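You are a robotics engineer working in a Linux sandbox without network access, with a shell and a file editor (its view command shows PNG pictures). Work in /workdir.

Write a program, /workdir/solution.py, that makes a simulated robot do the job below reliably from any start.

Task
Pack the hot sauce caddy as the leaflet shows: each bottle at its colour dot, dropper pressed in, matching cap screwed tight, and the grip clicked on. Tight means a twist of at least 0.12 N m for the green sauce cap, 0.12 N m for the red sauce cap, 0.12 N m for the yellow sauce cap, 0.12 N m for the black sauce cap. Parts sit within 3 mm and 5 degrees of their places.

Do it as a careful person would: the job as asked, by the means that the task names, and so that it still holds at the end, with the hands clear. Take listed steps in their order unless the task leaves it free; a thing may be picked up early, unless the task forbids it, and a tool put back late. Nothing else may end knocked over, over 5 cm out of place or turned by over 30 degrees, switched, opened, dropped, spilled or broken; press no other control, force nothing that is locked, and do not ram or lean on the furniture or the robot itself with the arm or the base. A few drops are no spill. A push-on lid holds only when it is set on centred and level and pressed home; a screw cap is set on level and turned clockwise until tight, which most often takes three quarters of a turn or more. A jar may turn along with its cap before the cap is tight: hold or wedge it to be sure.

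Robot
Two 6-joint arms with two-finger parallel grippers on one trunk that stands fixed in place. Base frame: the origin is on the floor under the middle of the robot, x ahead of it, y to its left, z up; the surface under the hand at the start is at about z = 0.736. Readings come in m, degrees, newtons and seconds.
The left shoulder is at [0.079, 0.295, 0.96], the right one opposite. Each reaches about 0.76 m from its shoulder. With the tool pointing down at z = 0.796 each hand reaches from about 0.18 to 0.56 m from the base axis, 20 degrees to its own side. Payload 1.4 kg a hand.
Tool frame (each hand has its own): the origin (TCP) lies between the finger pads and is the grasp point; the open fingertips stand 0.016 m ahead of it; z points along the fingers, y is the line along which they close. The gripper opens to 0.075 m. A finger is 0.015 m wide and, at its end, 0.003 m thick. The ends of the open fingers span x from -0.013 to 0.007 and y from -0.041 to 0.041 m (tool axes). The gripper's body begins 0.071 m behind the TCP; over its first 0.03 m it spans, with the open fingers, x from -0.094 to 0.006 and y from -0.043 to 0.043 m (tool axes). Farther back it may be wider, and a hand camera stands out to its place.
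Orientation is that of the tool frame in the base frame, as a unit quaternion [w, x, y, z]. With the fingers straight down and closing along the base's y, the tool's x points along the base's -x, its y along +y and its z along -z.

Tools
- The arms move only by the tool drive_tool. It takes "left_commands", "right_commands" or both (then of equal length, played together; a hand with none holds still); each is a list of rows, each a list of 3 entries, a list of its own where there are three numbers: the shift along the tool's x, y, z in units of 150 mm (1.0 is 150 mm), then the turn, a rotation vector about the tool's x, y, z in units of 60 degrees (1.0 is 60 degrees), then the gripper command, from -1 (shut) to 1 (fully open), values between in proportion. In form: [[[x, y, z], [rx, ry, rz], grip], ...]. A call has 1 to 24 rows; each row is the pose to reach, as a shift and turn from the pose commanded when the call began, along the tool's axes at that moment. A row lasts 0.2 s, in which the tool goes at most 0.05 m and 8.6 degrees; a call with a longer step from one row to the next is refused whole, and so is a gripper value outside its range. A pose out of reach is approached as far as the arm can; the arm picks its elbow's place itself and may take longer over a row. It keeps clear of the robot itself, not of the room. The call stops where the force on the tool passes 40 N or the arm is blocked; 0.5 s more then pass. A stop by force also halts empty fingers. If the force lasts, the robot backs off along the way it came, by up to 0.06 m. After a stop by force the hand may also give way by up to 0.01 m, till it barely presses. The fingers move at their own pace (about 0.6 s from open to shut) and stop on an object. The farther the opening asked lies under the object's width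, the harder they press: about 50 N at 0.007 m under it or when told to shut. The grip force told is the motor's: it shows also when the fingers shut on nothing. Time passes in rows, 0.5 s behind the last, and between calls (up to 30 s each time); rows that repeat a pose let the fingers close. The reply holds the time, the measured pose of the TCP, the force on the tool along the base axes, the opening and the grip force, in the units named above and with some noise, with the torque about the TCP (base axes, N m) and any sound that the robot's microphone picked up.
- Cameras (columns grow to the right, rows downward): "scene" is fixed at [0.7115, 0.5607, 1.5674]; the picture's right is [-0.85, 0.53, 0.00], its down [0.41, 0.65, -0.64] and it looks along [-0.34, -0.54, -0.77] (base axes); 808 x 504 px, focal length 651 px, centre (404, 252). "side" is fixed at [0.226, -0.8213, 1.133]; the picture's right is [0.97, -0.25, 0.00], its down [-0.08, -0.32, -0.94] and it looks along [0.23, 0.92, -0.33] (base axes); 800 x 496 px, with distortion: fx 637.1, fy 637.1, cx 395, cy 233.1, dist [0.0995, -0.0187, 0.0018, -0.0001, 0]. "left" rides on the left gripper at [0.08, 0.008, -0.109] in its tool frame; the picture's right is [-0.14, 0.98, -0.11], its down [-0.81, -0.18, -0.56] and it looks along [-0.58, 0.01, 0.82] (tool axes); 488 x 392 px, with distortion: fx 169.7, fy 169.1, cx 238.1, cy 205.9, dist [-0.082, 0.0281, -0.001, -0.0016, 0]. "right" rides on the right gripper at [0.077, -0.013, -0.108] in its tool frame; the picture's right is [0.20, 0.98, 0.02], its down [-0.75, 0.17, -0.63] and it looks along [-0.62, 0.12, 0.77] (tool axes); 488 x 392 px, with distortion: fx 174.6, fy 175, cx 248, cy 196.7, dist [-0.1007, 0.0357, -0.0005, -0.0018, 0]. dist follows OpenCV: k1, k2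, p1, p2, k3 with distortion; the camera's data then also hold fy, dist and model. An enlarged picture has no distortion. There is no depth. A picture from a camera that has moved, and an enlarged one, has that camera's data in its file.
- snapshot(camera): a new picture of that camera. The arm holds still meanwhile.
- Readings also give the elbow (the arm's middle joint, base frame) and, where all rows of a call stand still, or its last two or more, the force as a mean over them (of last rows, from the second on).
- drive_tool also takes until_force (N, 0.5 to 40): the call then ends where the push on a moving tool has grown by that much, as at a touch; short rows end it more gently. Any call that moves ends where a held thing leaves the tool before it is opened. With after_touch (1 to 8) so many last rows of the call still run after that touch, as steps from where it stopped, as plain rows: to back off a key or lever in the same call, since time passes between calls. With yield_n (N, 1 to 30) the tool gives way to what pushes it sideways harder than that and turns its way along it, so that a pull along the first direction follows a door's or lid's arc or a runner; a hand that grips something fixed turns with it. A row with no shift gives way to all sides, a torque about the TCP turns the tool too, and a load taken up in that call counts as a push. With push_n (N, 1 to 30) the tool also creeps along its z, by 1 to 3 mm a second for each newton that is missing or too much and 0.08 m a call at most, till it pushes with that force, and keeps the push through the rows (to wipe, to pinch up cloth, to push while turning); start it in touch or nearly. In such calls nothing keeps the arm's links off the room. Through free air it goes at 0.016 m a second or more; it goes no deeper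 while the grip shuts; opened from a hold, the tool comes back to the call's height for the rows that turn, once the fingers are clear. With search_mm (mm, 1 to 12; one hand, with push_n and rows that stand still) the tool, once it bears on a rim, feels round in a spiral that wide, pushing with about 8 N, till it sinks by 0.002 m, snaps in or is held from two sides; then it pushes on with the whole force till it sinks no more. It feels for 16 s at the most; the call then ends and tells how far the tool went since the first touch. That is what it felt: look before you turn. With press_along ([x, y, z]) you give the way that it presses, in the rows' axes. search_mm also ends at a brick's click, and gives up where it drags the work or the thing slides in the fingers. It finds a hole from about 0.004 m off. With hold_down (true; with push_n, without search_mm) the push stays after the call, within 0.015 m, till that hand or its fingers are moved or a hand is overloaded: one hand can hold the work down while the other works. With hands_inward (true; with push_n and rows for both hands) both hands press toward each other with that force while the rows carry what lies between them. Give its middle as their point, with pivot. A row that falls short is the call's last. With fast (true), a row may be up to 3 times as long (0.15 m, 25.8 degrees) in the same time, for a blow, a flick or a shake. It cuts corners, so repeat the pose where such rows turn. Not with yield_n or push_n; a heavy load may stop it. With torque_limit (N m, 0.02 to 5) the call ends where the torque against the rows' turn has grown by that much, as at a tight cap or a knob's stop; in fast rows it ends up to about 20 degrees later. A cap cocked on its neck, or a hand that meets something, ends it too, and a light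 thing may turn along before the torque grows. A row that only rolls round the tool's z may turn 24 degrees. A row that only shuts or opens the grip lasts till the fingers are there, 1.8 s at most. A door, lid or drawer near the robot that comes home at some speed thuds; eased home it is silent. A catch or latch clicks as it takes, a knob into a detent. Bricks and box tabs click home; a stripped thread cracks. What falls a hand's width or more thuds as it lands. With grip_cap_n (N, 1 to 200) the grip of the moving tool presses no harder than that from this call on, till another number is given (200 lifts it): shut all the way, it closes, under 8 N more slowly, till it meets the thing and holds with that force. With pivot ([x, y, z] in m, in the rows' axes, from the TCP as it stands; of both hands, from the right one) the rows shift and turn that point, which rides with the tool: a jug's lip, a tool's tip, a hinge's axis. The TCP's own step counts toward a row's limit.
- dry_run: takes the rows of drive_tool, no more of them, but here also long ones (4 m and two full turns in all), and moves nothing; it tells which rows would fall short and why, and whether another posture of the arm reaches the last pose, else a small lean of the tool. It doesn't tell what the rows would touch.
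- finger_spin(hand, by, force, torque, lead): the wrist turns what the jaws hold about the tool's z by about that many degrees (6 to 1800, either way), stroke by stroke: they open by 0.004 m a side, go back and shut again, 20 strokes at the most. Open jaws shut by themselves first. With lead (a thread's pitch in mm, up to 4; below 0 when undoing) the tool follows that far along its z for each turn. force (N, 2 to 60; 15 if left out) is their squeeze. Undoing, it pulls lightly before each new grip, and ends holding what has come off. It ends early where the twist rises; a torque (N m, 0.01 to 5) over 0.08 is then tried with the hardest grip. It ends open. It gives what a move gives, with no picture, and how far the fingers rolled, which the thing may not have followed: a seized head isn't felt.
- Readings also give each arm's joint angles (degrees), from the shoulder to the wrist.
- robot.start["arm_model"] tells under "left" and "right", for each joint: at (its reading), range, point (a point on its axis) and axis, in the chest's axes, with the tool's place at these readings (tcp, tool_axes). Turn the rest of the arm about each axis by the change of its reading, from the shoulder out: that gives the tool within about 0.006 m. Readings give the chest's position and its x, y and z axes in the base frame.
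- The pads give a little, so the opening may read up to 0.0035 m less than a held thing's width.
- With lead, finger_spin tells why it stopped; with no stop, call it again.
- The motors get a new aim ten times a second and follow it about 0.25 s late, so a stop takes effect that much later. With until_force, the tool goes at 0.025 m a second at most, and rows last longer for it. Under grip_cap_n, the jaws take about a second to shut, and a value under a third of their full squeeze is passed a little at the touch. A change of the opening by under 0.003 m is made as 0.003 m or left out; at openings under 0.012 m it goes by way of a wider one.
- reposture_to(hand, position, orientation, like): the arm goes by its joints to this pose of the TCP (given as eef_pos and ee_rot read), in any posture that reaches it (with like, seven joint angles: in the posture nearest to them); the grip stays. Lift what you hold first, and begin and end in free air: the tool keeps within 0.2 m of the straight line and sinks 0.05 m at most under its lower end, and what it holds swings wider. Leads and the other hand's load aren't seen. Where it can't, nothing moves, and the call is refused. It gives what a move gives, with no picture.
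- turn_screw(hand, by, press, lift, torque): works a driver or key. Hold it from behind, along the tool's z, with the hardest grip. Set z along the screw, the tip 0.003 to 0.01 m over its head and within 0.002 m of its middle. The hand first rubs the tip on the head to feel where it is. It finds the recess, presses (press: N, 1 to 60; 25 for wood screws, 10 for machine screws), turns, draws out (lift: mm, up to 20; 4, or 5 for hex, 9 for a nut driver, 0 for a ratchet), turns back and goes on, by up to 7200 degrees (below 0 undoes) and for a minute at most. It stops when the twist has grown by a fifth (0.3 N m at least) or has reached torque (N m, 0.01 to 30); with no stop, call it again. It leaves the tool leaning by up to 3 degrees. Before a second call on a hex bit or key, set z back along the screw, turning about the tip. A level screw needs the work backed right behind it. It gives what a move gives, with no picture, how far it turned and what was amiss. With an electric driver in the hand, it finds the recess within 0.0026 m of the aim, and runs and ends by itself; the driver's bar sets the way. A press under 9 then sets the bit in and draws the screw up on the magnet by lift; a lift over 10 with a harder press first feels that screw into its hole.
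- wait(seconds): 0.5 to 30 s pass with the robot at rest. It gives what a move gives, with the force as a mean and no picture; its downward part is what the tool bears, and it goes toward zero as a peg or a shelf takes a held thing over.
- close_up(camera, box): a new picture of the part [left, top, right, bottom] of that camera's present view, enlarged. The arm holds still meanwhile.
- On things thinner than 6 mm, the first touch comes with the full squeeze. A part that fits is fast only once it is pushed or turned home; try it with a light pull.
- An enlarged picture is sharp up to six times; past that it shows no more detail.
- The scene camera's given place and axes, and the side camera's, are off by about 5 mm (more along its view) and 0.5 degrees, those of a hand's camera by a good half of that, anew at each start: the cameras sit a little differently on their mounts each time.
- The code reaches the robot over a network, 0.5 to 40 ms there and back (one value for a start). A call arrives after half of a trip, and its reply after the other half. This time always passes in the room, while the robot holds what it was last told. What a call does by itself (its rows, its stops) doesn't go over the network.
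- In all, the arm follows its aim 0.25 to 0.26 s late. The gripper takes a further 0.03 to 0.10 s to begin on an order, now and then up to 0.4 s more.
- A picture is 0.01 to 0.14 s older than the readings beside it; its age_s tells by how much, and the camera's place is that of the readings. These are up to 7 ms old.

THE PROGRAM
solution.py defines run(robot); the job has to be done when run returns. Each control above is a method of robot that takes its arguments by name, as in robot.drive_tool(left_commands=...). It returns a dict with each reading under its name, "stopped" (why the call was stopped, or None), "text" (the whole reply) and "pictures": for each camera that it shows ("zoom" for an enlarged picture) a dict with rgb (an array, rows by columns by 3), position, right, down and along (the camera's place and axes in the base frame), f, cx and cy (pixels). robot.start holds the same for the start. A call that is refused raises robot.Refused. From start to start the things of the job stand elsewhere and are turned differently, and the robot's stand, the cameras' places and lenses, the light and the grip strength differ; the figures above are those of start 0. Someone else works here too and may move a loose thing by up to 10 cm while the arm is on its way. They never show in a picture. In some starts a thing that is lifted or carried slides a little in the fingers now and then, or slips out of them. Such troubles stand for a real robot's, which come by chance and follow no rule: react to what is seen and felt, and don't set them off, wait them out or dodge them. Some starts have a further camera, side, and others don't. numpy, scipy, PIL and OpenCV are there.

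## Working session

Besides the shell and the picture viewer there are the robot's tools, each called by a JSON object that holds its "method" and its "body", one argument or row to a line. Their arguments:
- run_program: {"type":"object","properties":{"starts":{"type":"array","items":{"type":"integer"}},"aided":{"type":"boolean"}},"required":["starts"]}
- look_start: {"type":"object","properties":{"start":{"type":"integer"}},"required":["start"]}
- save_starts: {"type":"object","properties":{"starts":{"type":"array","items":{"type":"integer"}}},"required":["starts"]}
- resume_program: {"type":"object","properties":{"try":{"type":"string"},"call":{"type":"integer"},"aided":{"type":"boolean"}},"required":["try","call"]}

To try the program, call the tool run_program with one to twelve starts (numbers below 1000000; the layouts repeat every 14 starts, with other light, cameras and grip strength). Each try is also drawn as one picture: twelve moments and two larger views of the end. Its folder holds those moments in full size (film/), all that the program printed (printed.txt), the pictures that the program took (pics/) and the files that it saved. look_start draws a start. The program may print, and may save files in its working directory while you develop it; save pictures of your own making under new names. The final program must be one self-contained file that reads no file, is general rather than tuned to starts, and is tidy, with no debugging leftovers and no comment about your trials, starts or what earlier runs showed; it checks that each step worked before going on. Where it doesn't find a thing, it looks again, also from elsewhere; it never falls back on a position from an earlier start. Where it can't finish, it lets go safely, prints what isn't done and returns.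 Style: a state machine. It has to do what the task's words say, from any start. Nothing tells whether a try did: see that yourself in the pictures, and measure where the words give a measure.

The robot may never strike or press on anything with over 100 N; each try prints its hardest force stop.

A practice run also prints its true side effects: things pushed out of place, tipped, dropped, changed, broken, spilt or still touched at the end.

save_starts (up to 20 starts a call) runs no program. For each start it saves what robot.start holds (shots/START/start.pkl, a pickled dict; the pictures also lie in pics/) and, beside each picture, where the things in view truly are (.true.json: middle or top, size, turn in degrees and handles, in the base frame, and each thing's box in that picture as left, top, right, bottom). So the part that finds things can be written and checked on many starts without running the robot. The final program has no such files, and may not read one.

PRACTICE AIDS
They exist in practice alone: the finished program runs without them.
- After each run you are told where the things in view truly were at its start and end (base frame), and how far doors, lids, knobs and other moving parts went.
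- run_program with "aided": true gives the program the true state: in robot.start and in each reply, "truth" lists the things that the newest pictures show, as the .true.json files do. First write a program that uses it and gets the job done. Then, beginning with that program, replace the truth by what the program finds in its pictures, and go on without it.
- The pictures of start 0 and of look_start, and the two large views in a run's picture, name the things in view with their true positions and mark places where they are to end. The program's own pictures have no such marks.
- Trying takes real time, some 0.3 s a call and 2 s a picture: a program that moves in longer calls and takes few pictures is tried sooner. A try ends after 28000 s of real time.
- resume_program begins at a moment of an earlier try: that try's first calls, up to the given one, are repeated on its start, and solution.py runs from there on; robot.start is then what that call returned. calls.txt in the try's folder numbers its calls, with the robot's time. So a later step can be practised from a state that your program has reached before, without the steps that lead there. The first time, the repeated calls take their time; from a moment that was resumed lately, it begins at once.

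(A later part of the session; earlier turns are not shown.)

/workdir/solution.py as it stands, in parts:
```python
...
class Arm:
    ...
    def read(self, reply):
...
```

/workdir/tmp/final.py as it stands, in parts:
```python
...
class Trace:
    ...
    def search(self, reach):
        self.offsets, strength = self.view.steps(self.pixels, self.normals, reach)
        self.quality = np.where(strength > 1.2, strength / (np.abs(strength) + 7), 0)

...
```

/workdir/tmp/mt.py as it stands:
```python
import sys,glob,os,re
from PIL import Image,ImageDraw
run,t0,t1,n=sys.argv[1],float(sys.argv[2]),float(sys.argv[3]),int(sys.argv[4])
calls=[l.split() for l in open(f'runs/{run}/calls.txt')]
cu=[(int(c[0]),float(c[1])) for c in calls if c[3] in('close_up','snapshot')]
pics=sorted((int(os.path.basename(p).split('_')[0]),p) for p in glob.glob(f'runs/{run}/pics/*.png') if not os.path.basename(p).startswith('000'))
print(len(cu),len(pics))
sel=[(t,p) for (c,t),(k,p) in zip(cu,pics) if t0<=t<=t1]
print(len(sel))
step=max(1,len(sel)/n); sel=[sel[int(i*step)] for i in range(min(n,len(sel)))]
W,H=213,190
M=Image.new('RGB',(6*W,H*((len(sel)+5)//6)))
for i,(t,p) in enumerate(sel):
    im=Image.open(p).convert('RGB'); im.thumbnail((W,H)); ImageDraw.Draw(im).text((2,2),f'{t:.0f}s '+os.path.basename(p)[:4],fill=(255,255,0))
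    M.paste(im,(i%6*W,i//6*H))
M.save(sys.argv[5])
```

View /workdir/tmp/m210.png

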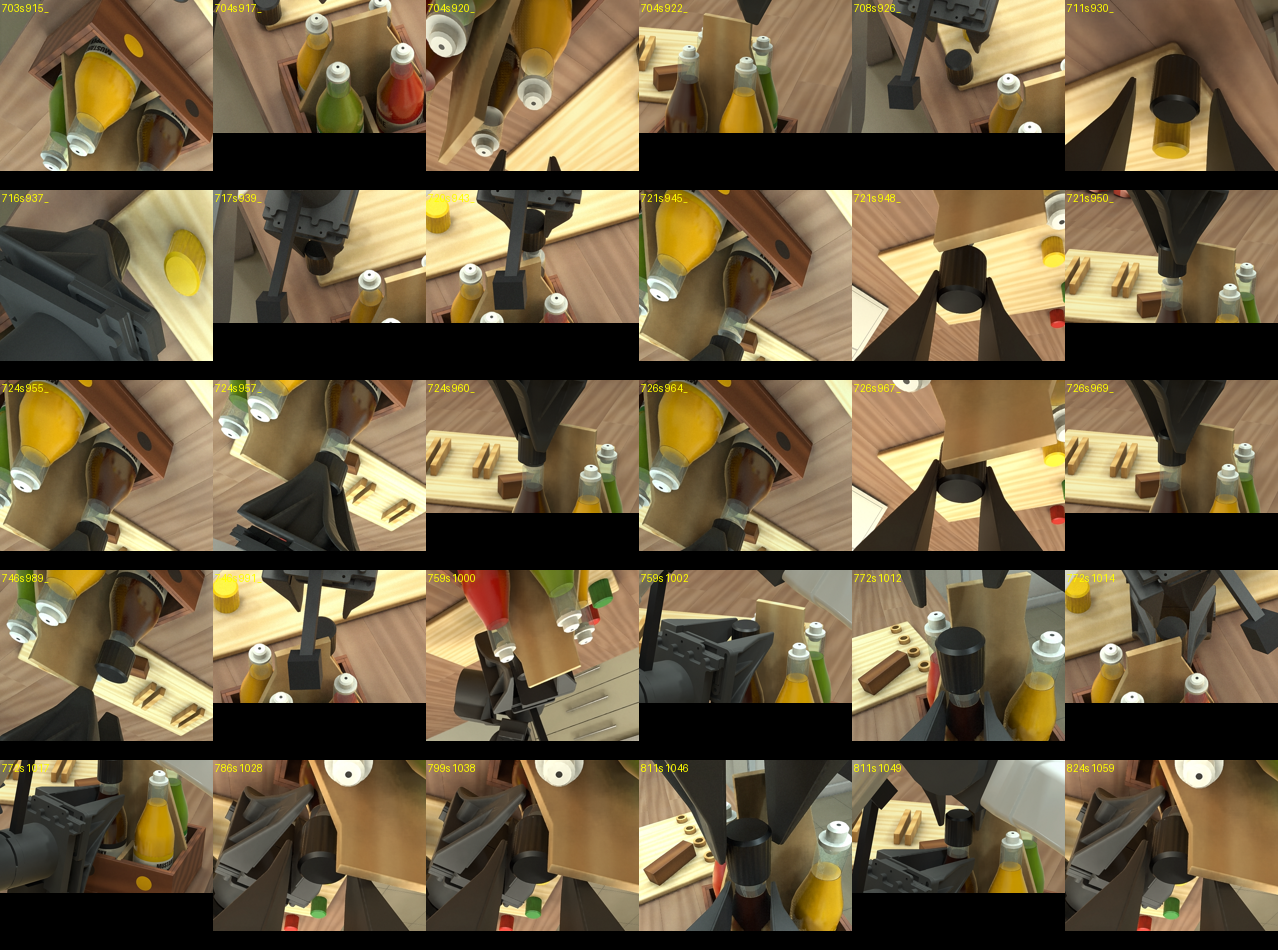

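```bash
cd /workdir && sed -n 305,325p runs/058_start206/calls.txt | tr '\n' ';'; python tmp/mt.py 058_start206 268 300 36 tmp/m206.png
```

```text
305 261.7 s close_up;306 261.7 s close_up;307 261.8 s close_up;308 261.8 s close_up;309 266.2 s drive_tool;310 270.8 s drive_tool;311 270.8 s close_up;312 270.9 s close_up;313 270.9 s close_up;314 270.9 s close_up;315 272.7 s drive_tool;316 274.5 s drive_tool;317 275.4 s drive_tool;318 276.3 s drive_tool;319 277.3 s drive_tool;320 278.2 s drive_tool;321 279.0 s reposture_to;322 280.3 s drive_tool;323 281.9 s drive_tool;324 283.2 s drive_tool;325 284.9 s drive_tool;1445 1445
24
```

View /workdir/tmp/m206.png

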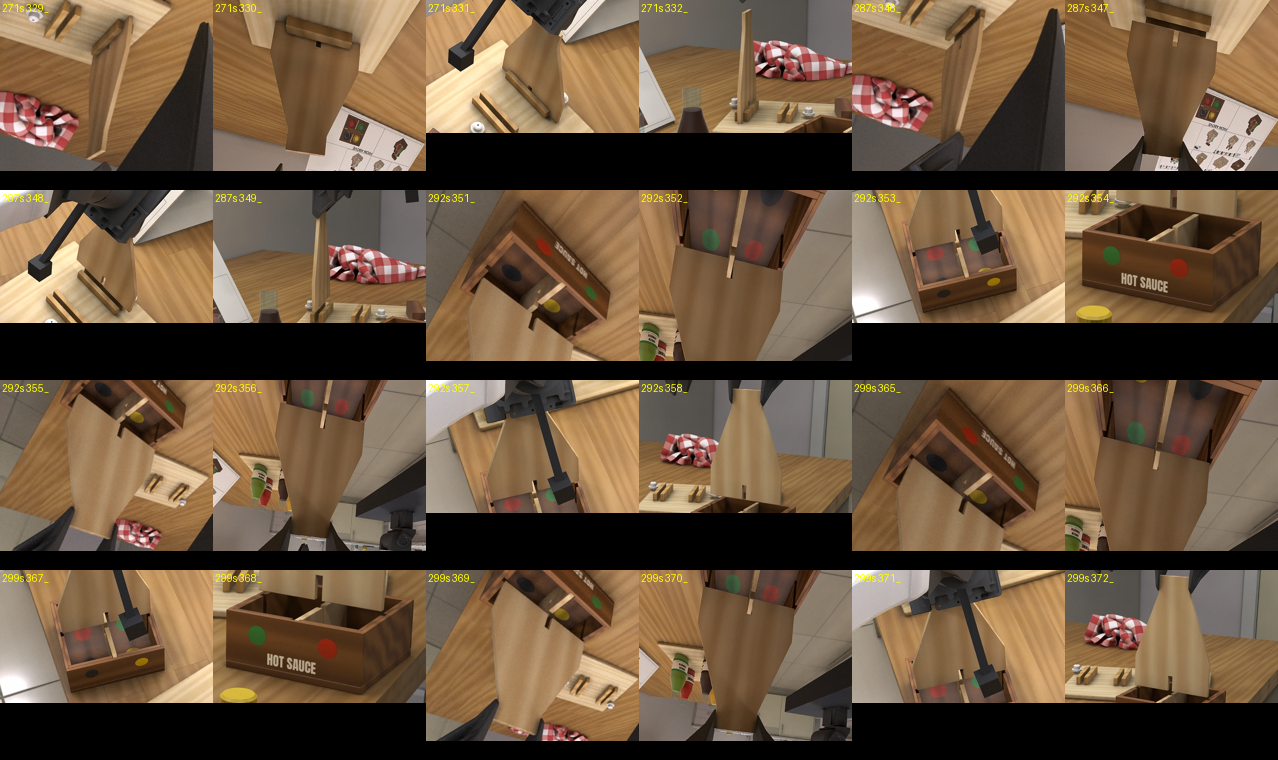

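```bash
cd /workdir && grep -n "wait" runs/058_start206/calls.txt | head -3; python tmp/mt.py 058_start206 455 565 30 tmp/m206.png
```

```text
577:577 475.1 s wait
1111:1111 923.6 s wait
1112:1112 924.6 s wait
1445 1445
107
```

View /workdir/tmp/m206.png

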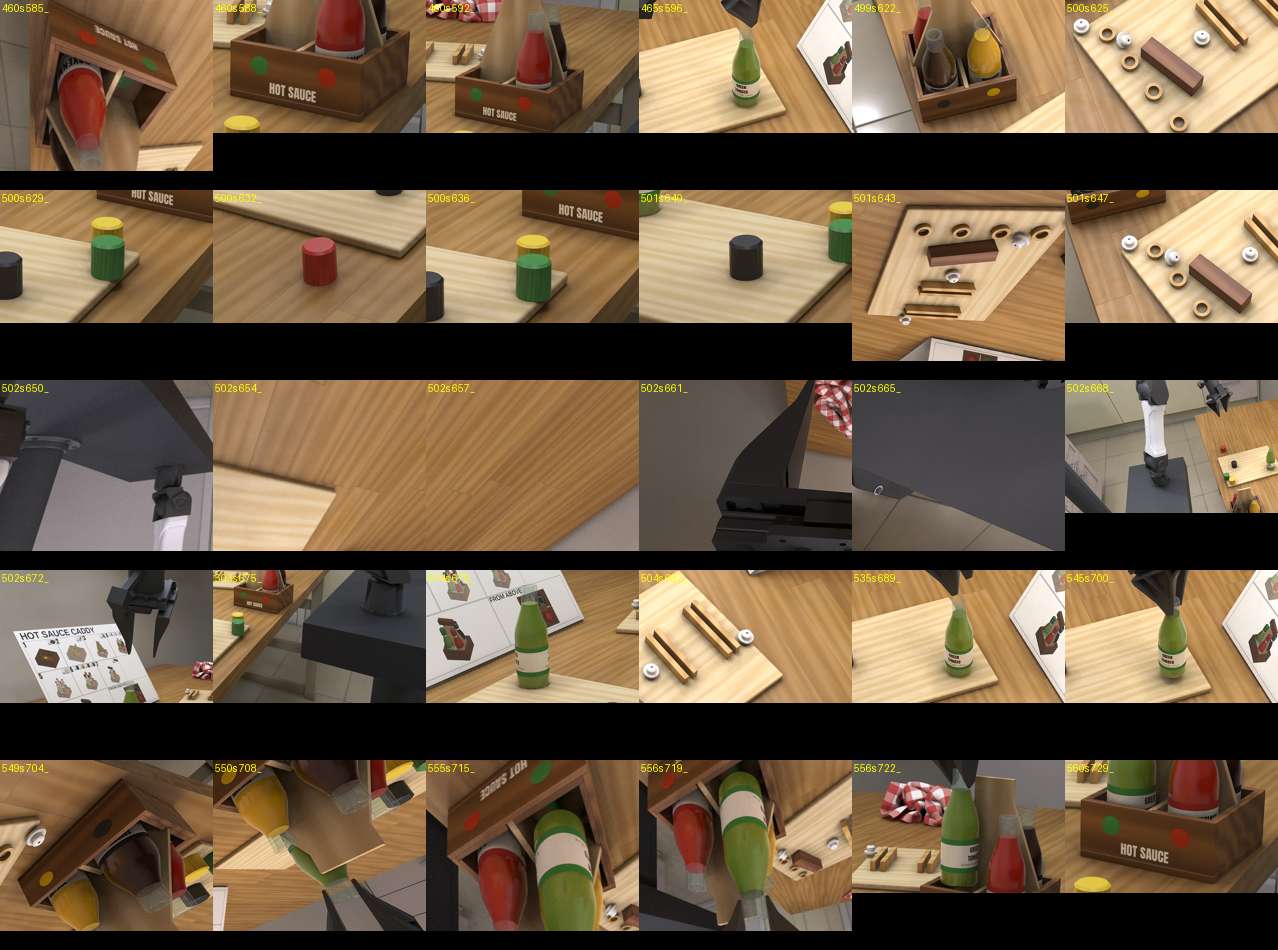

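{"method": "run_program", "body": {
  "starts": [212,213,31416,271828,500003,999999]
}}

```text
start 212: the program ran to its end; ended at 1959 s after 2131 calls; force stops 0; side effects: none; picture: runs/059_start212/film.png
truly, at the start (base frame, m): sauce caddy middle [0.496, -0.066, 0.773], turned 147.0 degrees; low divider middle [0.451, -0.268, 0.778], turned 75.0 degrees; tall divider middle [0.515, -0.285, 0.84], turned 75.0 degrees; green sauce bottle middle [0.438, 0.241, 0.823], turned -80.0 degrees; red sauce bottle middle [0.42, 0.134, 0.823], turned 87.0 degrees; yellow sauce bottle middle [0.518, 0.117, 0.823], turned -79.0 degrees; black sauce bottle middle [0.563, 0.201, 0.823], turned 11.0 degrees; caddy grip middle [0.397, -0.223, 0.768], turned -176.0 degrees; dropper insert middle [0.437, -0.398, 0.755], turned -42.0 degrees; green sauce cap middle [0.325, 0.191, 0.772], turned 156.0 degrees; dropper insert middle [0.37, -0.394, 0.755], turned 101.0 degrees; red sauce cap middle [0.366, 0.313, 0.772], turned 152.0 degrees; dropper insert middle [0.544, -0.273, 0.765], turned -88.0 degrees; yellow sauce cap middle [0.381, 0.169, 0.772], turned -10.0 degrees; dropper insert middle [0.334, -0.308, 0.765], turned 90.0 degrees; black sauce cap middle [0.353, 0.261, 0.772], turned 42.0 degrees
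truly, at the end (base frame, m): sauce caddy middle [0.387, -0.011, 0.773], turned -179.0 degrees; low divider middle [0.387, -0.011, 0.775], turned 91.0 degrees; tall divider middle [0.387, -0.011, 0.837], turned 1.0 degrees; green sauce bottle middle [0.415, 0.016, 0.819], turned -1.0 degrees; red sauce bottle middle [0.356, 0.015, 0.819], turned 50.0 degrees; yellow sauce bottle middle [0.415, -0.036, 0.819], turned -52.0 degrees; black sauce bottle middle [0.359, -0.037, 0.819], turned -100.0 degrees; caddy grip middle [0.387, -0.011, 0.92], turned -179.0 degrees; dropper insert middle [0.415, 0.016, 0.887], turned 11.0 degrees; green sauce cap middle [0.415, 0.016, 0.885], turned -93.0 degrees; dropper insert middle [0.356, 0.015, 0.887], turned -121.0 degrees; red sauce cap middle [0.356, 0.015, 0.885], turned 142.0 degrees; yellow sauce cap middle [0.415, -0.036, 0.885], turned 6.0 degrees; dropper insert middle [0.415, -0.036, 0.887], turned 99.0 degrees; black sauce cap middle [0.359, -0.037, 0.885], turned 9.0 degrees; divider board middle [0.423, -0.261, 0.759], turned -105.0 degrees
DROPPERS: the dropper isn't where it was
The caddy is packed.

start 213: the program ran to its end; ended at 2418 s after 2649 calls; force stops 0; side effects: none; picture: runs/059_start213/film.png
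truly, at the start (base frame, m): sauce caddy middle [0.524, 0.031, 0.76], turned -26.0 degrees; low divider middle [0.524, -0.172, 0.766], turned 81.0 degrees; tall divider middle [0.569, -0.164, 0.828], turned 83.0 degrees; green sauce bottle middle [0.513, 0.287, 0.81], turned 59.0 degrees; red sauce bottle middle [0.624, 0.279, 0.81], turned 135.0 degrees; yellow sauce bottle middle [0.584, 0.231, 0.81], turned 77.0 degrees; black sauce bottle middle [0.488, 0.204, 0.81], turned -177.0 degrees; caddy grip middle [0.452, -0.077, 0.755], turned 142.0 degrees; dropper insert middle [0.442, -0.253, 0.752], turned 44.0 degrees; green sauce cap middle [0.398, 0.306, 0.758], turned 20.0 degrees; dropper insert middle [0.364, -0.094, 0.742], turned 77.0 degrees; red sauce cap middle [0.483, 0.474, 0.748], turned 124.0 degrees; dropper insert middle [0.535, -0.289, 0.742], turned -43.0 degrees; yellow sauce cap middle [0.42, 0.226, 0.758], turned 83.0 degrees; dropper insert middle [0.633, -0.229, 0.742], turned 44.0 degrees; black sauce cap middle [0.413, 0.268, 0.758], turned -89.0 degrees
truly, at the end (base frame, m): sauce caddy middle [0.399, 0.059, 0.76], turned 0.0 degrees; low divider middle [0.399, 0.059, 0.763], turned 90.0 degrees; tall divider middle [0.399, 0.059, 0.825], turned 180.0 degrees; green sauce bottle middle [0.37, 0.032, 0.807], turned -99.0 degrees; red sauce bottle middle [0.43, 0.033, 0.807], turned -177.0 degrees; yellow sauce bottle middle [0.37, 0.086, 0.807], turned 20.0 degrees; black sauce bottle middle [0.427, 0.086, 0.807], turned -51.0 degrees; caddy grip middle [0.399, 0.059, 0.91], turned 180.0 degrees; dropper insert middle [0.43, 0.033, 0.876], turned 76.0 degrees; green sauce cap middle [0.37, 0.032, 0.874], turned -55.0 degrees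; dropper insert middle [0.37, 0.032, 0.876], turned 47.0 degrees; red sauce cap middle [0.43, 0.033, 0.874], turned 14.0 degrees; dropper insert middle [0.427, 0.086, 0.876], turned -46.0 degrees; yellow sauce cap middle [0.37, 0.086, 0.874], turned -15.0 degrees; dropper insert middle [0.37, 0.086, 0.876], turned 72.0 degrees; black sauce cap middle [0.427, 0.086, 0.874], turned -150.0 degrees
The caddy is packed.

start 31416: the program ran to its end; ended at 2042 s after 2224 calls; force stops 0; side effects: none; picture: runs/059_start31416/film.png
truly, at the start (base frame, m): sauce caddy middle [0.558, 0.03, 0.762], turned -17.0 degrees; low divider middle [0.569, -0.2, 0.767], turned 104.0 degrees; tall divider middle [0.617, -0.18, 0.829], turned 103.0 degrees; green sauce bottle middle [0.445, 0.283, 0.811], turned 23.0 degrees; red sauce bottle middle [0.43, 0.204, 0.811], turned 142.0 degrees; yellow sauce bottle middle [0.557, 0.163, 0.811], turned -61.0 degrees; black sauce bottle middle [0.575, 0.261, 0.811], turned 97.0 degrees; caddy grip middle [0.489, -0.159, 0.756], turned -138.0 degrees; dropper insert middle [0.422, -0.325, 0.744], turned -19.0 degrees; green sauce cap middle [0.352, 0.278, 0.76], turned -94.0 degrees; dropper insert middle [0.383, -0.286, 0.744], turned -66.0 degrees; red sauce cap middle [0.381, 0.375, 0.75], turned -63.0 degrees; dropper insert middle [0.552, -0.295, 0.753], turned -171.0 degrees; yellow sauce cap middle [0.368, 0.182, 0.76], turned -41.0 degrees; dropper insert middle [0.599, -0.323, 0.744], turned 120.0 degrees; black sauce cap middle [0.338, 0.138, 0.76], turned -128.0 degrees
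truly, at the end (base frame, m): sauce caddy middle [0.388, 0.001, 0.762], turned 1.0 degrees; low divider middle [0.388, 0.001, 0.764], turned -89.0 degrees; tall divider middle [0.388, 0.001, 0.826], turned -179.0 degrees; green sauce bottle middle [0.359, -0.025, 0.808], turned -77.0 degrees; red sauce bottle middle [0.418, -0.025, 0.808], turned 79.0 degrees; yellow sauce bottle middle [0.358, 0.026, 0.808], turned -116.0 degrees; black sauce bottle middle [0.415, 0.028, 0.808], turned -1.0 degrees; caddy grip middle [0.388, 0.001, 0.909], turned -179.0 degrees; dropper insert middle [0.359, -0.025, 0.876], turned -38.0 degrees; green sauce cap middle [0.359, -0.025, 0.874], turned -85.0 degrees; dropper insert middle [0.418, -0.025, 0.876], turned -54.0 degrees; red sauce cap middle [0.418, -0.025, 0.874], turned -91.0 degrees; dropper insert middle [0.415, 0.028, 0.876], turned -120.0 degrees; yellow sauce cap middle [0.358, 0.026, 0.874], turned 4.0 degrees; dropper insert middle [0.358, 0.026, 0.876], turned 151.0 degrees; black sauce cap middle [0.415, 0.028, 0.874], turned -32.0 degrees
TIGHTEN: the fingers missed the yellow bottle
The caddy is packed.

start 271828: the program ran to its end; ended at 2230 s after 2535 calls; force stops 0; side effects: none; picture: runs/059_start271828/film.png
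truly, at the start (base frame, m): sauce caddy middle [0.509, -0.038, 0.769], turned -178.0 degrees; low divider middle [0.481, -0.269, 0.775], turned 89.0 degrees; tall divider middle [0.556, -0.271, 0.845], turned 89.0 degrees; green sauce bottle middle [0.463, 0.162, 0.823], turned 142.0 degrees; red sauce bottle middle [0.532, 0.239, 0.823], turned -12.0 degrees; yellow sauce bottle middle [0.553, 0.173, 0.823], turned 111.0 degrees; black sauce bottle middle [0.41, 0.23, 0.823], turned 75.0 degrees; caddy grip middle [0.417, -0.256, 0.763], turned 114.0 degrees; dropper insert middle [0.522, -0.279, 0.759], turned 6.0 degrees; green sauce cap middle [0.351, 0.104, 0.765], turned -83.0 degrees; dropper insert middle [0.323, -0.268, 0.759], turned 117.0 degrees; red sauce cap middle [0.298, 0.33, 0.755], turned 18.0 degrees; dropper insert middle [0.379, -0.339, 0.759], turned 161.0 degrees; yellow sauce cap middle [0.295, 0.093, 0.755], turned 39.0 degrees; dropper insert middle [0.431, -0.161, 0.759], turned 145.0 degrees; black sauce cap middle [0.339, 0.181, 0.765], turned 150.0 degrees
truly, at the end (base frame, m): sauce caddy middle [0.388, -0.05, 0.769], turned 180.0 degrees; low divider middle [0.388, -0.05, 0.772], turned 90.0 degrees; tall divider middle [0.387, -0.05, 0.841], turned 179.0 degrees; green sauce bottle middle [0.421, -0.02, 0.821], turned 53.0 degrees; red sauce bottle middle [0.355, -0.021, 0.821], turned -79.0 degrees; yellow sauce bottle middle [0.419, -0.08, 0.821], turned 120.0 degrees; black sauce bottle middle [0.353, -0.08, 0.821], turned -29.0 degrees; caddy grip middle [0.387, -0.05, 0.936], turned 180.0 degrees; dropper insert middle [0.353, -0.08, 0.898], turned 6.0 degrees; green sauce cap middle [0.421, -0.02, 0.895], turned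 -24.0 degrees; dropper insert middle [0.421, -0.02, 0.898], turned 177.0 degrees; red sauce cap middle [0.355, -0.021, 0.896], turned -31.0 degrees; dropper insert middle [0.419, -0.08, 0.898], turned 153.0 degrees; yellow sauce cap middle [0.419, -0.08, 0.895], turned 44.0 degrees; dropper insert middle [0.355, -0.021, 0.898], turned 173.0 degrees; black sauce cap middle [0.353, -0.08, 0.896], turned 122.0 degrees
The caddy is packed.

start 500003: the program ran to its end; ended at 2384 s after 2569 calls; force stops 0; side effects: none; picture: runs/059_start500003/film.png
truly, at the start (base frame, m): sauce caddy middle [0.487, -0.014, 0.777], turned 140.0 degrees; low divider middle [0.504, -0.229, 0.783], turned 94.0 degrees; tall divider middle [0.575, -0.224, 0.849], turned 94.0 degrees; green sauce bottle middle [0.446, 0.288, 0.829], turned 132.0 degrees; red sauce bottle middle [0.469, 0.149, 0.829], turned 14.0 degrees; yellow sauce bottle middle [0.684, 0.357, 0.769], turned -83.0 degrees; black sauce bottle middle [0.587, 0.204, 0.829], turned 88.0 degrees; caddy grip middle [0.428, -0.177, 0.772], turned 42.0 degrees; dropper insert middle [0.367, -0.163, 0.771], turned -134.0 degrees; green sauce cap middle [0.383, 0.126, 0.774], turned -92.0 degrees; dropper insert middle [0.445, -0.331, 0.768], turned -32.0 degrees; red sauce cap middle [0.402, 0.415, 0.765], turned 40.0 degrees; dropper insert middle [0.543, -0.325, 0.768], turned 31.0 degrees; yellow sauce cap middle [0.353, 0.196, 0.774], turned 7.0 degrees; dropper insert middle [0.362, -0.239, 0.768], turned -174.0 degrees; black sauce cap middle [0.328, 0.233, 0.774], turned -90.0 degrees
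truly, at the end (base frame, m): sauce caddy middle [0.392, -0.002, 0.777], turned -180.0 degrees; low divider middle [0.392, -0.002, 0.78], turned 90.0 degrees; tall divider middle [0.392, -0.002, 0.846], turned -180.0 degrees; green sauce bottle middle [0.424, 0.026, 0.826], turned -146.0 degrees; red sauce bottle middle [0.36, 0.026, 0.826], turned -23.0 degrees; yellow sauce bottle middle [0.423, -0.03, 0.826], turned -86.0 degrees; black sauce bottle middle [0.361, -0.03, 0.826], turned 120.0 degrees; caddy grip middle [0.392, -0.002, 0.935], turned 0.0 degrees; dropper insert middle [0.423, -0.03, 0.899], turned -131.0 degrees; green sauce cap middle [0.424, 0.026, 0.897], turned 140.0 degrees; dropper insert middle [0.361, -0.03, 0.899], turned -45.0 degrees; red sauce cap middle [0.36, 0.026, 0.897], turned -170.0 degrees; dropper insert middle [0.36, 0.026, 0.899], turned 98.0 degrees; yellow sauce cap middle [0.423, -0.03, 0.897], turned -167.0 degrees; dropper insert middle [0.424, 0.026, 0.899], turned 143.0 degrees; black sauce cap middle [0.361, -0.03, 0.897], turned 73.0 degrees
BOTTLES: the right arm was stopped: stopped in row 6 (right hand): the held thing left the tool; the commanded pose is now the measured one
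The caddy is packed.

start 999999: the program ran to its end; ended at 2436 s after 2517 calls; force stops 0; side effects: none; picture: runs/059_start999999/film.png
truly, at the start (base frame, m): sauce caddy middle [0.487, -0.014, 0.777], turned 140.0 degrees; low divider middle [0.504, -0.229, 0.783], turned 94.0 degrees; tall divider middle [0.575, -0.224, 0.849], turned 94.0 degrees; green sauce bottle middle [0.446, 0.288, 0.829], turned 132.0 degrees; red sauce bottle middle [0.469, 0.149, 0.829], turned 14.0 degrees; yellow sauce bottle middle [0.684, 0.357, 0.769], turned -83.0 degrees; black sauce bottle middle [0.587, 0.204, 0.829], turned 88.0 degrees; caddy grip middle [0.428, -0.177, 0.772], turned 42.0 degrees; dropper insert middle [0.368, -0.163, 0.771], turned -134.0 degrees; green sauce cap middle [0.382, 0.127, 0.774], turned -92.0 degrees; dropper insert middle [0.445, -0.331, 0.768], turned -32.0 degrees; red sauce cap middle [0.402, 0.415, 0.765], turned 40.0 degrees; dropper insert middle [0.543, -0.325, 0.768], turned 31.0 degrees; yellow sauce cap middle [0.353, 0.196, 0.774], turned 7.0 degrees; dropper insert middle [0.362, -0.239, 0.768], turned -174.0 degrees; black sauce cap middle [0.328, 0.233, 0.774], turned -90.0 degrees
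truly, at the end (base frame, m): sauce caddy middle [0.391, -0.001, 0.777], turned -180.0 degrees; low divider middle [0.391, -0.001, 0.78], turned 90.0 degrees; tall divider middle [0.391, -0.001, 0.846], turned -180.0 degrees; green sauce bottle middle [0.421, 0.026, 0.826], turned -146.0 degrees; red sauce bottle middle [0.36, 0.025, 0.826], turned -28.0 degrees; yellow sauce bottle middle [0.423, -0.029, 0.826], turned -25.0 degrees; black sauce bottle middle [0.362, -0.029, 0.826], turned 127.0 degrees; caddy grip middle [0.391, -0.001, 0.935], turned 0.0 degrees; dropper insert middle [0.362, -0.029, 0.899], turned 168.0 degrees; green sauce cap middle [0.421, 0.026, 0.897], turned 140.0 degrees; dropper insert middle [0.424, -0.029, 0.9], turned -53.0 degrees; red sauce cap middle [0.36, 0.025, 0.897], turned -177.0 degrees; yellow sauce cap middle [0.423, -0.029, 0.897], turned -151.0 degrees; dropper insert middle [0.421, 0.026, 0.899], turned 146.0 degrees; black sauce cap middle [0.362, -0.029, 0.897], turned 91.0 degrees; divider board middle [0.474, -0.231, 0.763], turned -86.0 degrees
BOTTLES: the left arm was stopped: stopped in row 8 (left hand): the held thing left the tool; the commanded pose is now the measured one
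GRIP: the grip isn't where it was
GRIP: the right arm was stopped: stopped in row 13 (right hand): the held thing left the tool; the commanded pose is now the measured one
The caddy is packed.
```

```bash
cd /workdir && cmp solution.py tmp/final_057.py && echo same; python - <<'E'
s=open('tmp/ends2.py').read()
if '999999' not in s:
  s=s.replace('#NEXT','''212:((387,-11,773,-179),(387,-11,920),[(415,16),(356,15),(415,-36),(359,-37)],819,887,(885,)*4),
213:((399,59,760,0),(399,59,910),[(370,32),(430,33),(370,86),(427,86)],807,876,(874,)*4),
31416:((388,1,762,1),(388,1,909),[(359,-25),(418,-25),(358,26),(415,28)],808,876,(874,)*4),
271828:((388,-50,769,180),(387,-50,936),[(421,-20),(355,-21),(419,-80),(353,-80)],821,898,(895,896,895,896)),
500003:((392,-2,777,180),(392,-2,935),[(424,26),(360,26),(423,-30),(361,-30)],826,899,(897,)*4),
999999:((391,-1,777,180),(391,-1,935),[(421,26),(360,25),(423,-29),(362,-29)],826,899,(897,)*4),
#NEXT''')
  open('tmp/ends2.py','w').write(s)
E
python tmp/ends2.py 212; grep -v "drive_tool$\|close_up$\|snapshot$" runs/059_start999999/calls.txt | awk '{printf "%s:%s:%s ", $1,$2,substr($4,1,4)}' | cut -c1-1800
```

```text
same
212 size 0.94 bottles off dot [0.6 1.9 1.3 0.5] dropper/size 72.1 cap/size [70. 70. 70. 70.] grip off 0.0
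213 size 0.96 bottles off dot [0.6 1.7 0.6 1.5] dropper/size 71.7 cap/size [69.6 69.6 69.6 69.6] grip off 0.0
31416 size 0.94 bottles off dot [0.8 1.  0.9 1.4] dropper/size 72.1 cap/size [70. 70. 70. 70.] grip off 0.0
271828 size 1.07 bottles off dot [0.6 0.6 1.8 2.4] dropper/size 71.9 cap/size [69.1 70.  69.1 70. ] grip off 1.0
500003 size 1.01 bottles off dot [1.1 1.1 0.2 0.2] dropper/size 72.0 cap/size [70.1 70.1 70.1 70.1] grip off 0.0
999999 size 1.01 bottles off dot [1.3 1.9 1.1 1.9] dropper/size 72.0 cap/size [70.1 70.1 70.1 70.1] grip off 0.0
1:0.8:repo 4:5.6:repo 225:175.0:repo 499:394.4:wait 500:395.1:repo 506:403.1:repo 845:712.6:repo 1057:892.6:dry_ 1058:892.7:dry_ 1059:892.7:dry_ 1096:938.9:wait 1097:939.9:wait 1098:941.0:wait 1116:964.0:repo 1239:1138.8:wait 1240:1139.8:wait 1241:1140.8:wait 1243:1143.3:wait 1244:1144.3:wait 1245:1145.3:wait 1336:1220.1:dry_ 1337:1220.1:dry_ 1338:1220.2:dry_ 1366:1257.2:wait 1367:1258.2:wait 1368:1259.2:wait 1422:1336.8:repo 1535:1492.0:wait 1536:1493.0:wait 1537:1494.0:wait 1539:1496.6:wait 1540:1497.6:wait 1541:1498.6:wait 1685:1618.3:dry_ 1686:1618.3:dry_ 1687:1618.4:dry_ 1721:1657.0:repo 1724:1662.3:wait 1725:1663.3:wait 1726:1664.3:wait 1929:1905.8:wait 1930:1906.9:wait 1931:1907.9:wait 1933:1910.5:wait 1934:1911.5:wait 1935:1912.5:wait 2076:2023.0:dry_ 2077:2023.0:dry_ 2078:2023.0:dry_ 2079:2023.0:dry_ 2080:2023.1:dry_ 2081:2023.1:dry_ 2082:2023.1:dry_ 2083:2023.1:dry_ 2084:2023.1:dry_ 2085:2023.2:dry_ 2121:2064.8:wait 2122:2065.8:wait 2123:2066.8:wait 2282:2271.4:wait 2283:2272.4:wait 2284:2273.4:wait 2286:2275.9:wait 2287:2276.9:wait 2288:2278.0:wait 2319:2310.9:wait 2320:2311.6:repo 2326:2319.5:repo 2390:2359.9:wait 2391:2360.7:repo 2397:2368.6:repo 
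```

View /workdir/runs/059_start999999/film.png

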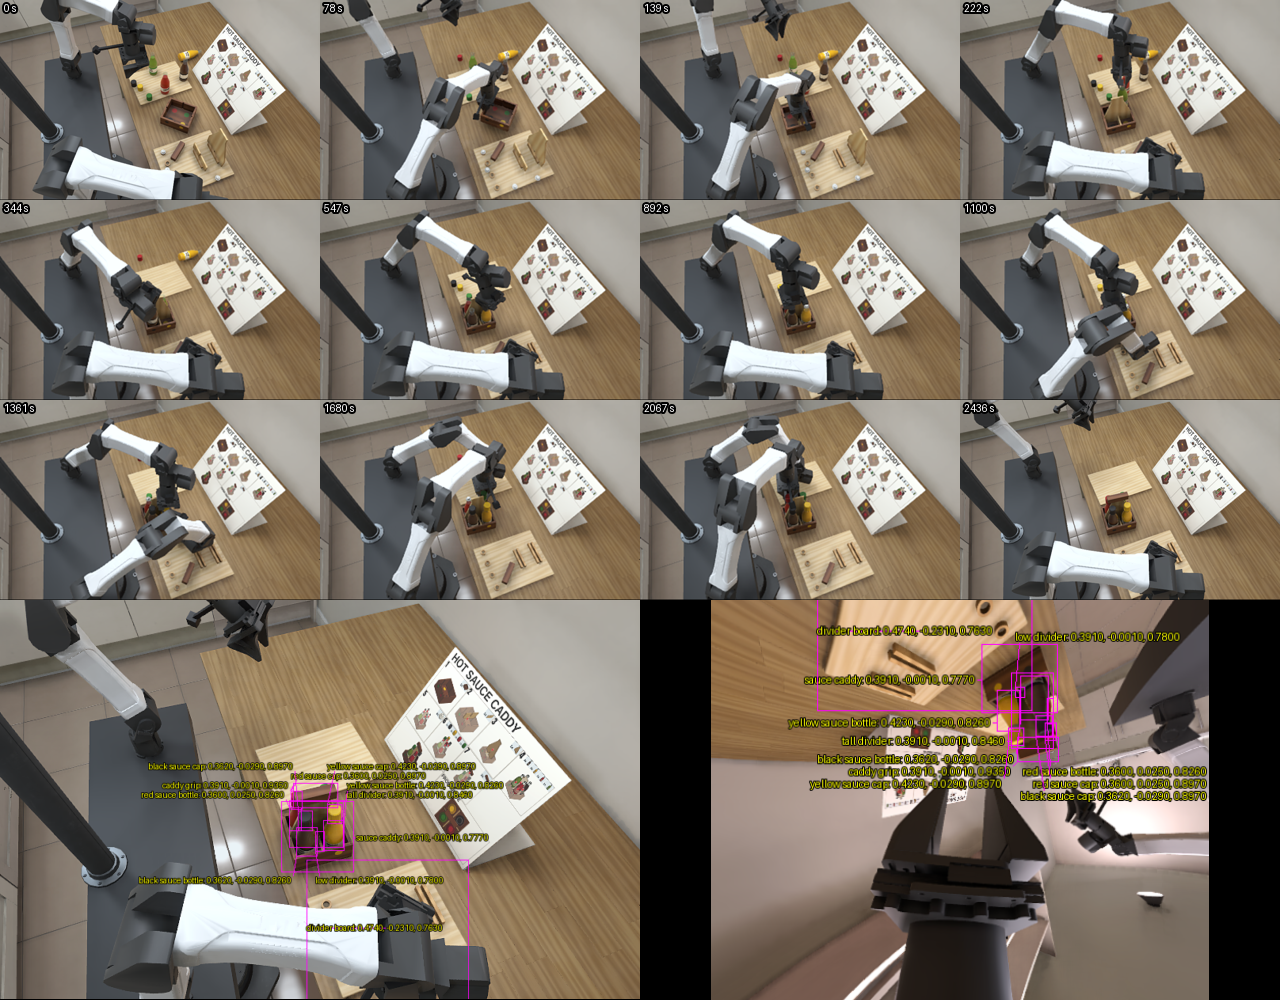

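```bash
cd /workdir; grep -n "sounds\|clicked" src/*.py | cut -c1-190; awk '$1>=700 && $1<=1010 {c=substr($4,1,1); if(c=="d"){printf "%s(%.1f) ", $1, $2-t} else if(c!=p){printf "\n[%s %s@%s] ", $4,$1,$2}; p=c; t=$2}' runs/059_start999999/calls.txt | cut -c1-330
```

```text
src/30_kit.py:254:        self.found = self.entered = self.fitted = self.clicked = self.tight = False
src/50_station.py:21:        self.parts, self.sounds, self.spots, self.mishaps = [], [], [], []
src/50_station.py:46:        self.sounds += [str(reply["heard"])] if reply.get("heard") else []
src/70_skills.py:240:            debug("press %d" % force, offset(part), arm.force, self.station.sounds)  # DEV
src/70_skills.py:241:            if clicks and any("snap" in sound or "click" in sound for sound in self.station.sounds):
src/70_skills.py:242:                part.clicked = True
src/70_skills.py:257:        self.station.sounds.clear()
src/70_skills.py:294:        self.station.sounds.clear()
src/80_job.py:276:        home = part.clicked or misfit.above < (0.9 if part.fitting.clicks else 2.4) * MM
700(578.5) 701(1.4) 
[close_up 702@579.9] 709(2.7) 710(1.4) 711(0.9) 712(0.9) 713(0.9) 714(1.0) 715(0.9) 716(0.9) 
[close_up 717@589.7] 722(1.7) 723(1.5) 724(1.6) 725(1.5) 726(1.5) 727(1.5) 728(1.6) 729(1.0) 730(1.7) 731(1.6) 732(1.3) 
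[close_up 733@606.4] 739(5.7) 740(4.7) 
[close_up 741@617.0] 747(1.7) 748(1.0) 749(0.9) 750(1.3) 751(1.6) 752(1.5) 753(1.5) 754(1.5) 755(1.6) 756(1.5) 757(1.5) 758(1.0) 759(1.5) 760(1.5) 761(1.3) 
[close_up 762@638.2] 768(5.3) 769(3.8) 
[close_up 770@647.6] 773(1.7) 774(2.0) 
[close_up 775@651.4] 778(1.3) 779(0.9) 780(1.0) 781(0.9) 782(0.9) 783(1.7) 784(1.6) 
[close_up 785@659.7] 788(6.2) 
[close_up 789@665.9] 796(3.6) 797(1.3) 798(0.9) 799(0.9) 800(1.0) 
[close_up 801@673.9] 808(1.1) 809(0.9) 810(0.9) 811(1.0) 812(1.5) 813(1.5) 814(1.5) 815(1.6) 816(1.5) 817(1.5) 818(1.6) 819(0.9) 820(1.5) 821(1.5) 822(1.4) 
[close_up 823@694.1] 830(5.4) 831(5.6) 832(0.7) 
[close_up 833@706.1] 840(1.7) 841(0.9) 842(1.0) 843(0.9) 844(0.9) 
[reposture_to 845@712.6] 846(0.9) 847(0.9) 848(1.4) 849(1.5) 850(1.5) 851(1.5) 852(1.6) 853(1.5) 854(1.5) 855(1.6) 856(0.9) 857(1.5) 858(1.6) 859(1.3) 
[close_up 860@731.8] 868(5.6) 869(3.6) 
[close_up 870@741.4] 873(1.9) 874(2.0) 
[close_up 875@745.3] 878(1.3) 879(0.9) 880(0.9) 881(1.0) 882(0.9) 883(0.9) 884(1.7) 885(1.6) 
[close_up 886@754.6] 889(5.4) 
[close_up 890@760.0] 895(3.0) 896(1.3) 897(1.0) 898(0.9) 899(0.9) 900(1.0) 901(0.9) 902(0.9) 903(0.9) 904(1.0) 
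[close_up 905@772.1] 911(1.6) 912(1.6) 913(1.5) 914(1.5) 915(1.6) 916(1.5) 917(1.5) 918(0.9) 919(1.8) 920(1.5) 921(1.3) 
[close_up 922@788.8] 927(4.5) 
[close_up 928@793.5] 931(1.7) 932(2.0) 
[close_up 933@797.2] 936(1.4) 937(1.7) 938(1.6) 
[close_up 939@801.9] 942(6.6) 943(0.9) 
[close_up 944@809.5] 952(3.1) 953(1.4) 954(0.9) 955(0.9) 956(0.9) 957(1.0) 958(0.9) 959(0.9) 960(1.0) 961(0.9) 962(0.9) 
[close_up 963@822.7] 971(2.6) 972(1.5) 973(1.5) 974(1.5) 975(1.6) 976(1.5) 977(1.5) 978(1.0) 979(1.7) 980(1.5) 981(1.3) 
[close_up 982@840.4] 990(6.0) 991(0.9) 992(3.5) 
[close_up 993@851.2] 997(1.8) 998(2.0) 
[close_up 999@855.0] 1002(1.1) 1003(1.8) 1004(1.5) 
[close_up 1005@859.4] 1009(6.5) 1010(1.8) 
```

```bash
cd /workdir && cat > tmp/ck2.py <<'E'
import glob,re
from collections import Counter
n=Counter()
for f in sorted(glob.glob('runs/0[45]*_*/log.txt')):
    last=None; ins=''
    for l in open(f):
        if '] press ' in l: last=l
        if '] inserted' in l: ins=l
        m=re.search(r'judge (dropper|grip) (True|False) \[(.*?)\]',l)
        if m and last:
            clicked='snap' in last or 'click' in last
            n[m.group(1),m.group(2),clicked]+=1
            if m.group(2)=='True' and not clicked: print(f,l.strip()[:70],'|',re.sub(' +',' ',last.strip())[:80],'|',re.sub(' +',' ',ins.strip())[:170])
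            last=None
print(n)
E
python tmp/ck2.py | tail -20
```

```text
runs/041_start27/log.txt [663] judge dropper True [-0.6 -0.1  0.1] t[-0.1 -0.0] | [655] press 33 [-0.7 0.1 -0.3] t[-0.3 -0.3] [ 0.5 -0.3 31.7] [] | [635] inserted [-1.2 1.7 -1.0] t[-0.5 -0.8] dropper [417.0 43.9 884.4] yaw 15.5 tilt 0.9 | true [413.0 44.0 886.0] yaw 54.0 tilt 0 || black bottle [415.7 45.4 816.1] yaw 
runs/041_start27/log.txt [832] judge dropper True [-0.4  0.0  0.8] t[-0.7 -0.4] | [824] press 18 [ 1.3 1.4 -2.8] t[-1.3 -1.2] [ 0.2 0.1 16.5] [] | [832] inserted [-0.4 0.0 0.8] t[-0.7 -0.4] dropper [418.8 -10.4 886.3] yaw 45.3 tilt 1.0 | true [415.0 -10.0 887.0] yaw -152.0 tilt 0 || red bottle [418.0 -10.5 816.2] ya
runs/043_start23/log.txt [684] judge dropper True [ 0.0 -0.4  0.6] t[0.8 0.6] | [675] press 18 [-3.1 -2.2 -3.6] t[2.4 0.8] [-0.1 0.4 17.3] [] | [684] inserted [ 0.0 -0.4 0.6] t[0.8 0.6] dropper [358.1 84.1 895.5] yaw -0.3 tilt 1.0 | true [357.0 83.0 896.0] yaw -55.0 tilt 0 || yellow bottle [357.9 84.4 819.3] yaw 
runs/043_start23/log.txt [733] judge dropper True [-0.2 -0.3  0.8] t[-0.1  0.8] | [723] press 18 [-0.7 -1.8 -2.2] t[0.4 0.7] [ 0.7 1.1 16.8] [] | [733] inserted [-0.2 -0.3 0.8] t[-0.1 0.8] dropper [357.4 25.9 895.6] yaw -45.4 tilt 0.8 | true [356.0 26.0 896.0] yaw 103.0 tilt 0 || green bottle [357.5 26.0 819.1] yaw
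runs/050_start80/log.txt [672] judge dropper True [ 0.1 -0.0  0.5] t[0.1 0.2] | [665] press 18 [-3.4 -1.4 -5.6] t[1.1 0.8] [ 0.7 0.8 17.0] [] | [672] inserted [ 0.1 -0.0 0.5] t[0.1 0.2] dropper [418.4 67.5 898.6] yaw -0.2 tilt 0.2 | true [418.0 69.0 895.0] yaw 86.0 tilt 0 || yellow bottle [418.4 67.4 826.6] yaw -
runs/051_start62/log.txt [724] judge dropper True [-0.4 -0.4  0.8] t[-0.1 -0.1] | [716] press 18 [-0.1 0.4 -1.3] t[-1.0 -0.6] [ 0.2 -0.4 16.5] [] | [724] inserted [-0.4 -0.4 0.8] t[-0.1 -0.1] dropper [421.3 3.1 880.6] yaw 36.0 tilt 0.2 | true [423.0 3.0 877.0] yaw 20.0 tilt 0 || red bottle [421.0 2.6 811.9] yaw -174.
runs/056_start75/log.txt [1289] judge dropper True [0.4 0.1 0.1] t[0.3 0.2] | [1280] press 33 [0.4 0.0 0.1] t[ 0.1 -0.1] [ 0.5 0.5 30.7] [] | [1185] inserted [ 0.2 -0.1 0.9] t[-0.0 0.1] dropper [423.2 -27.2 903.7] yaw -29.8 tilt 0.2 | true [423.0 -27.0 903.0] yaw -111.0 tilt 0 || red bottle [423.2 -27.2 827.2] 
runs/056_start75/log.txt [1564] judge dropper True [0.1 0.5 0.0] t[-0.3  0.1] | [1556] press 33 [0.3 0.4 0.2] t[-0.3 0.4] [ 0.3 -0.9 31.3] [] | [1500] inserted [ 0.2 0.1 -0.0] t[-0.1 0.0] dropper [422.3 29.1 902.7] yaw 15.0 tilt 0.4 | true [422.0 30.0 902.0] yaw 135.0 tilt 0 || black bottle [422.4 29.3 827.1] yaw
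runs/056_start75/log.txt [2969] judge grip True [ 0.1  0.2 -0.0] t[-0.2  0.7] y-0.7 | [2959] press 33 [ 0.1 0.2 -0.4] t[-0.1 0.0] y-0.4 [-0.5 -0.2 31.6] [] | [2864] inserted [ 0.1 0.3 -0.4] t[-0.1 0.5] y-0.4 grip [389.9 -0.3 939.7] yaw -0.9 tilt 0.1 | true [390.0 0.0 939.0] yaw 179.0 tilt 0 || tall divider [389.7 -0.1 847.4] y
runs/056_start76/log.txt [1328] judge dropper True [-0.4 -0.1  0.5] t[ 0.3 -0.6] | [1318] press 33 [-0.2 -0.3 0.5] t[ 0.2 -0.3] [-0.2 0.1 30.5] [] | [1210] inserted [-0.4 -0.2 1.6] t[ 0.1 -0.2] dropper [420.3 44.9 878.5] yaw 44.7 tilt 0.3 | true [419.0 45.0 877.0] yaw -61.0 tilt 0 || black bottle [420.1 44.9 809.0] ya
runs/056_start77/log.txt [1161] judge dropper True [ 0.6 -1.5  0.4] t[-0.2 -0.2] | [1152] press 18 [-1.6 -1.5 -4.1] t[-0.2 -0.0] [ 0.5 -0.1 18.0] [] | [1161] inserted [ 0.6 -1.5 0.4] t[-0.2 -0.2] dropper [419.7 26.4 901.9] yaw -60.0 tilt 0.4 | true [420.0 26.0 901.0] yaw 147.0 tilt 0 || green bottle [419.2 28.0 828.8] y
runs/056_start77/log.txt [1512] judge dropper True [0.6 0.1 0.4] t[ 0.3 -0.9] | [1502] press 33 [0.6 0.4 0.2] t[ 0.4 -0.9] [-0.8 0.4 30.0] [] | [1441] inserted [ 0.1 0.2 -0.1] t[-0.1 0.2] dropper [358.2 -27.6 901.3] yaw -105.0 tilt 0.3 | true [358.0 -28.0 899.0] yaw -70.0 tilt 0 || black bottle [358.2 -27.9 828.7
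runs/056_start77/log.txt [3118] judge grip True [ 0.2 -0.2  0.2] t[-0.0 -0.1] y-0.5 | [3108] press 33 [ 0.1 -0.1 -0.0] t[0.1 0.2] y-0.5 [-0.9 1.6 31.1] [] | [3058] inserted [ 0.2 -0.3 -0.2] t[0.1 0.8] y-0.3 grip [388.5 -2.2 932.6] yaw -0.3 tilt 0.9 | true [389.0 -2.0 935.0] yaw 0.0 tilt 0 || tall divider [388.5 -2.1 843.7] ya
runs/056_start78/log.txt [1322] judge dropper True [ 0.0 -0.1  0.3] t[-0.2 -0.3] | [1311] press 33 [-0.0 -0.3 0.4] t[-0.3 -0.5] [ 0.2 0.1 30.9] [] | [1203] inserted [0.1 0.2 1.4] t[ 0.0 -0.1] dropper [421.0 -58.5 888.1] yaw -30.4 tilt 0.1 | true [415.0 -63.0 889.0] yaw 77.0 tilt 0 || yellow bottle [420.9 -58.7 815.5] 
runs/056_start78/log.txt [1769] judge dropper True [ 0.5 -0.3  0.5] t[ 0.2 -0.6] | [1757] press 33 [ 0.5 -0.3 0.5] t[ 0.2 -0.3] [ 0.0 -1.0 32.3] [] | [1648] inserted [-0.4 0.0 1.5] t[-0.2 0.3] dropper [358.4 -57.7 888.1] yaw -15.4 tilt 0.2 | true [352.0 -62.0 889.0] yaw 139.0 tilt 0 || black bottle [358.8 -57.5 815.3] 
runs/056_start78/log.txt [3382] judge grip True [ 0.2 -0.3  0.4] t[0.2 0.0] y-0.1 | [3370] press 33 [ 0.1 -0.2 0.5] t[ 0.0 -0.1] y-0.3 [ 2.0 0.7 32.9] [] | [3256] inserted [-0.3 0.6 0.2] t[-0.1 0.3] y-0.1 grip [389.6 -32.1 922.1] yaw -0.3 tilt 0.3 | true [383.0 -36.0 923.0] yaw 0.0 tilt 0 || tall divider [389.7 -31.9 834.4] 
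runs/056_start79/log.txt [1070] judge dropper True [ 0.2 -0.1  0.3] t[ 0.2 -0.3] | [1061] press 33 [ 0.2 -0.1 0.1] t[-0.0 -0.3] [ 1.9 0.5 31.7] [] | [974] inserted [ 0.1 -0.2 1.4] t[-0.0 -0.1] dropper [423.8 26.1 896.6] yaw 74.8 tilt 0.1 | true [423.0 25.0 896.0] yaw 175.0 tilt 0 || red bottle [423.7 26.2 819.6] yaw -
runs/056_start79/log.txt [1363] judge dropper True [-0.3  0.2  0.3] t[-0.3  0.4] | [1354] press 33 [-0.2 0.3 0.4] t[-0.1 0.5] [ 0.7 -0.3 31.7] [] | [1291] inserted [-0.1 0.3 0.5] t[-0.1 0.4] dropper [424.0 83.8 895.6] yaw 59.8 tilt 0.3 | true [423.0 83.0 895.0] yaw 16.0 tilt 0 || black bottle [424.1 83.6 819.5] yaw -
runs/056_start79/log.txt [2764] judge grip True [ 0.3  0.2 -0.5] t[ 0.2 -0.1] y-0.2 | [2754] press 33 [ 0.5 0.7 -0.6] t[0.2 0.4] y-0.1 [-0.5 0.8 31.4] [] | [2706] inserted [-0.1 0.0 0.2] t[0.0 0.7] y-0.2 grip [391.6 53.7 931.8] yaw -0.3 tilt 0.6 | true [391.0 53.0 932.0] yaw 0.0 tilt 0 || tall divider [391.5 53.6 838.8] yaw 
Counter({('dropper', 'True', True): 202, ('dropper', 'False', False): 89, ('grip', 'True', True): 46, ('dropper', 'True', False): 16, ('grip', 'True', False): 4, ('dropper', 'False', True): 1})
```

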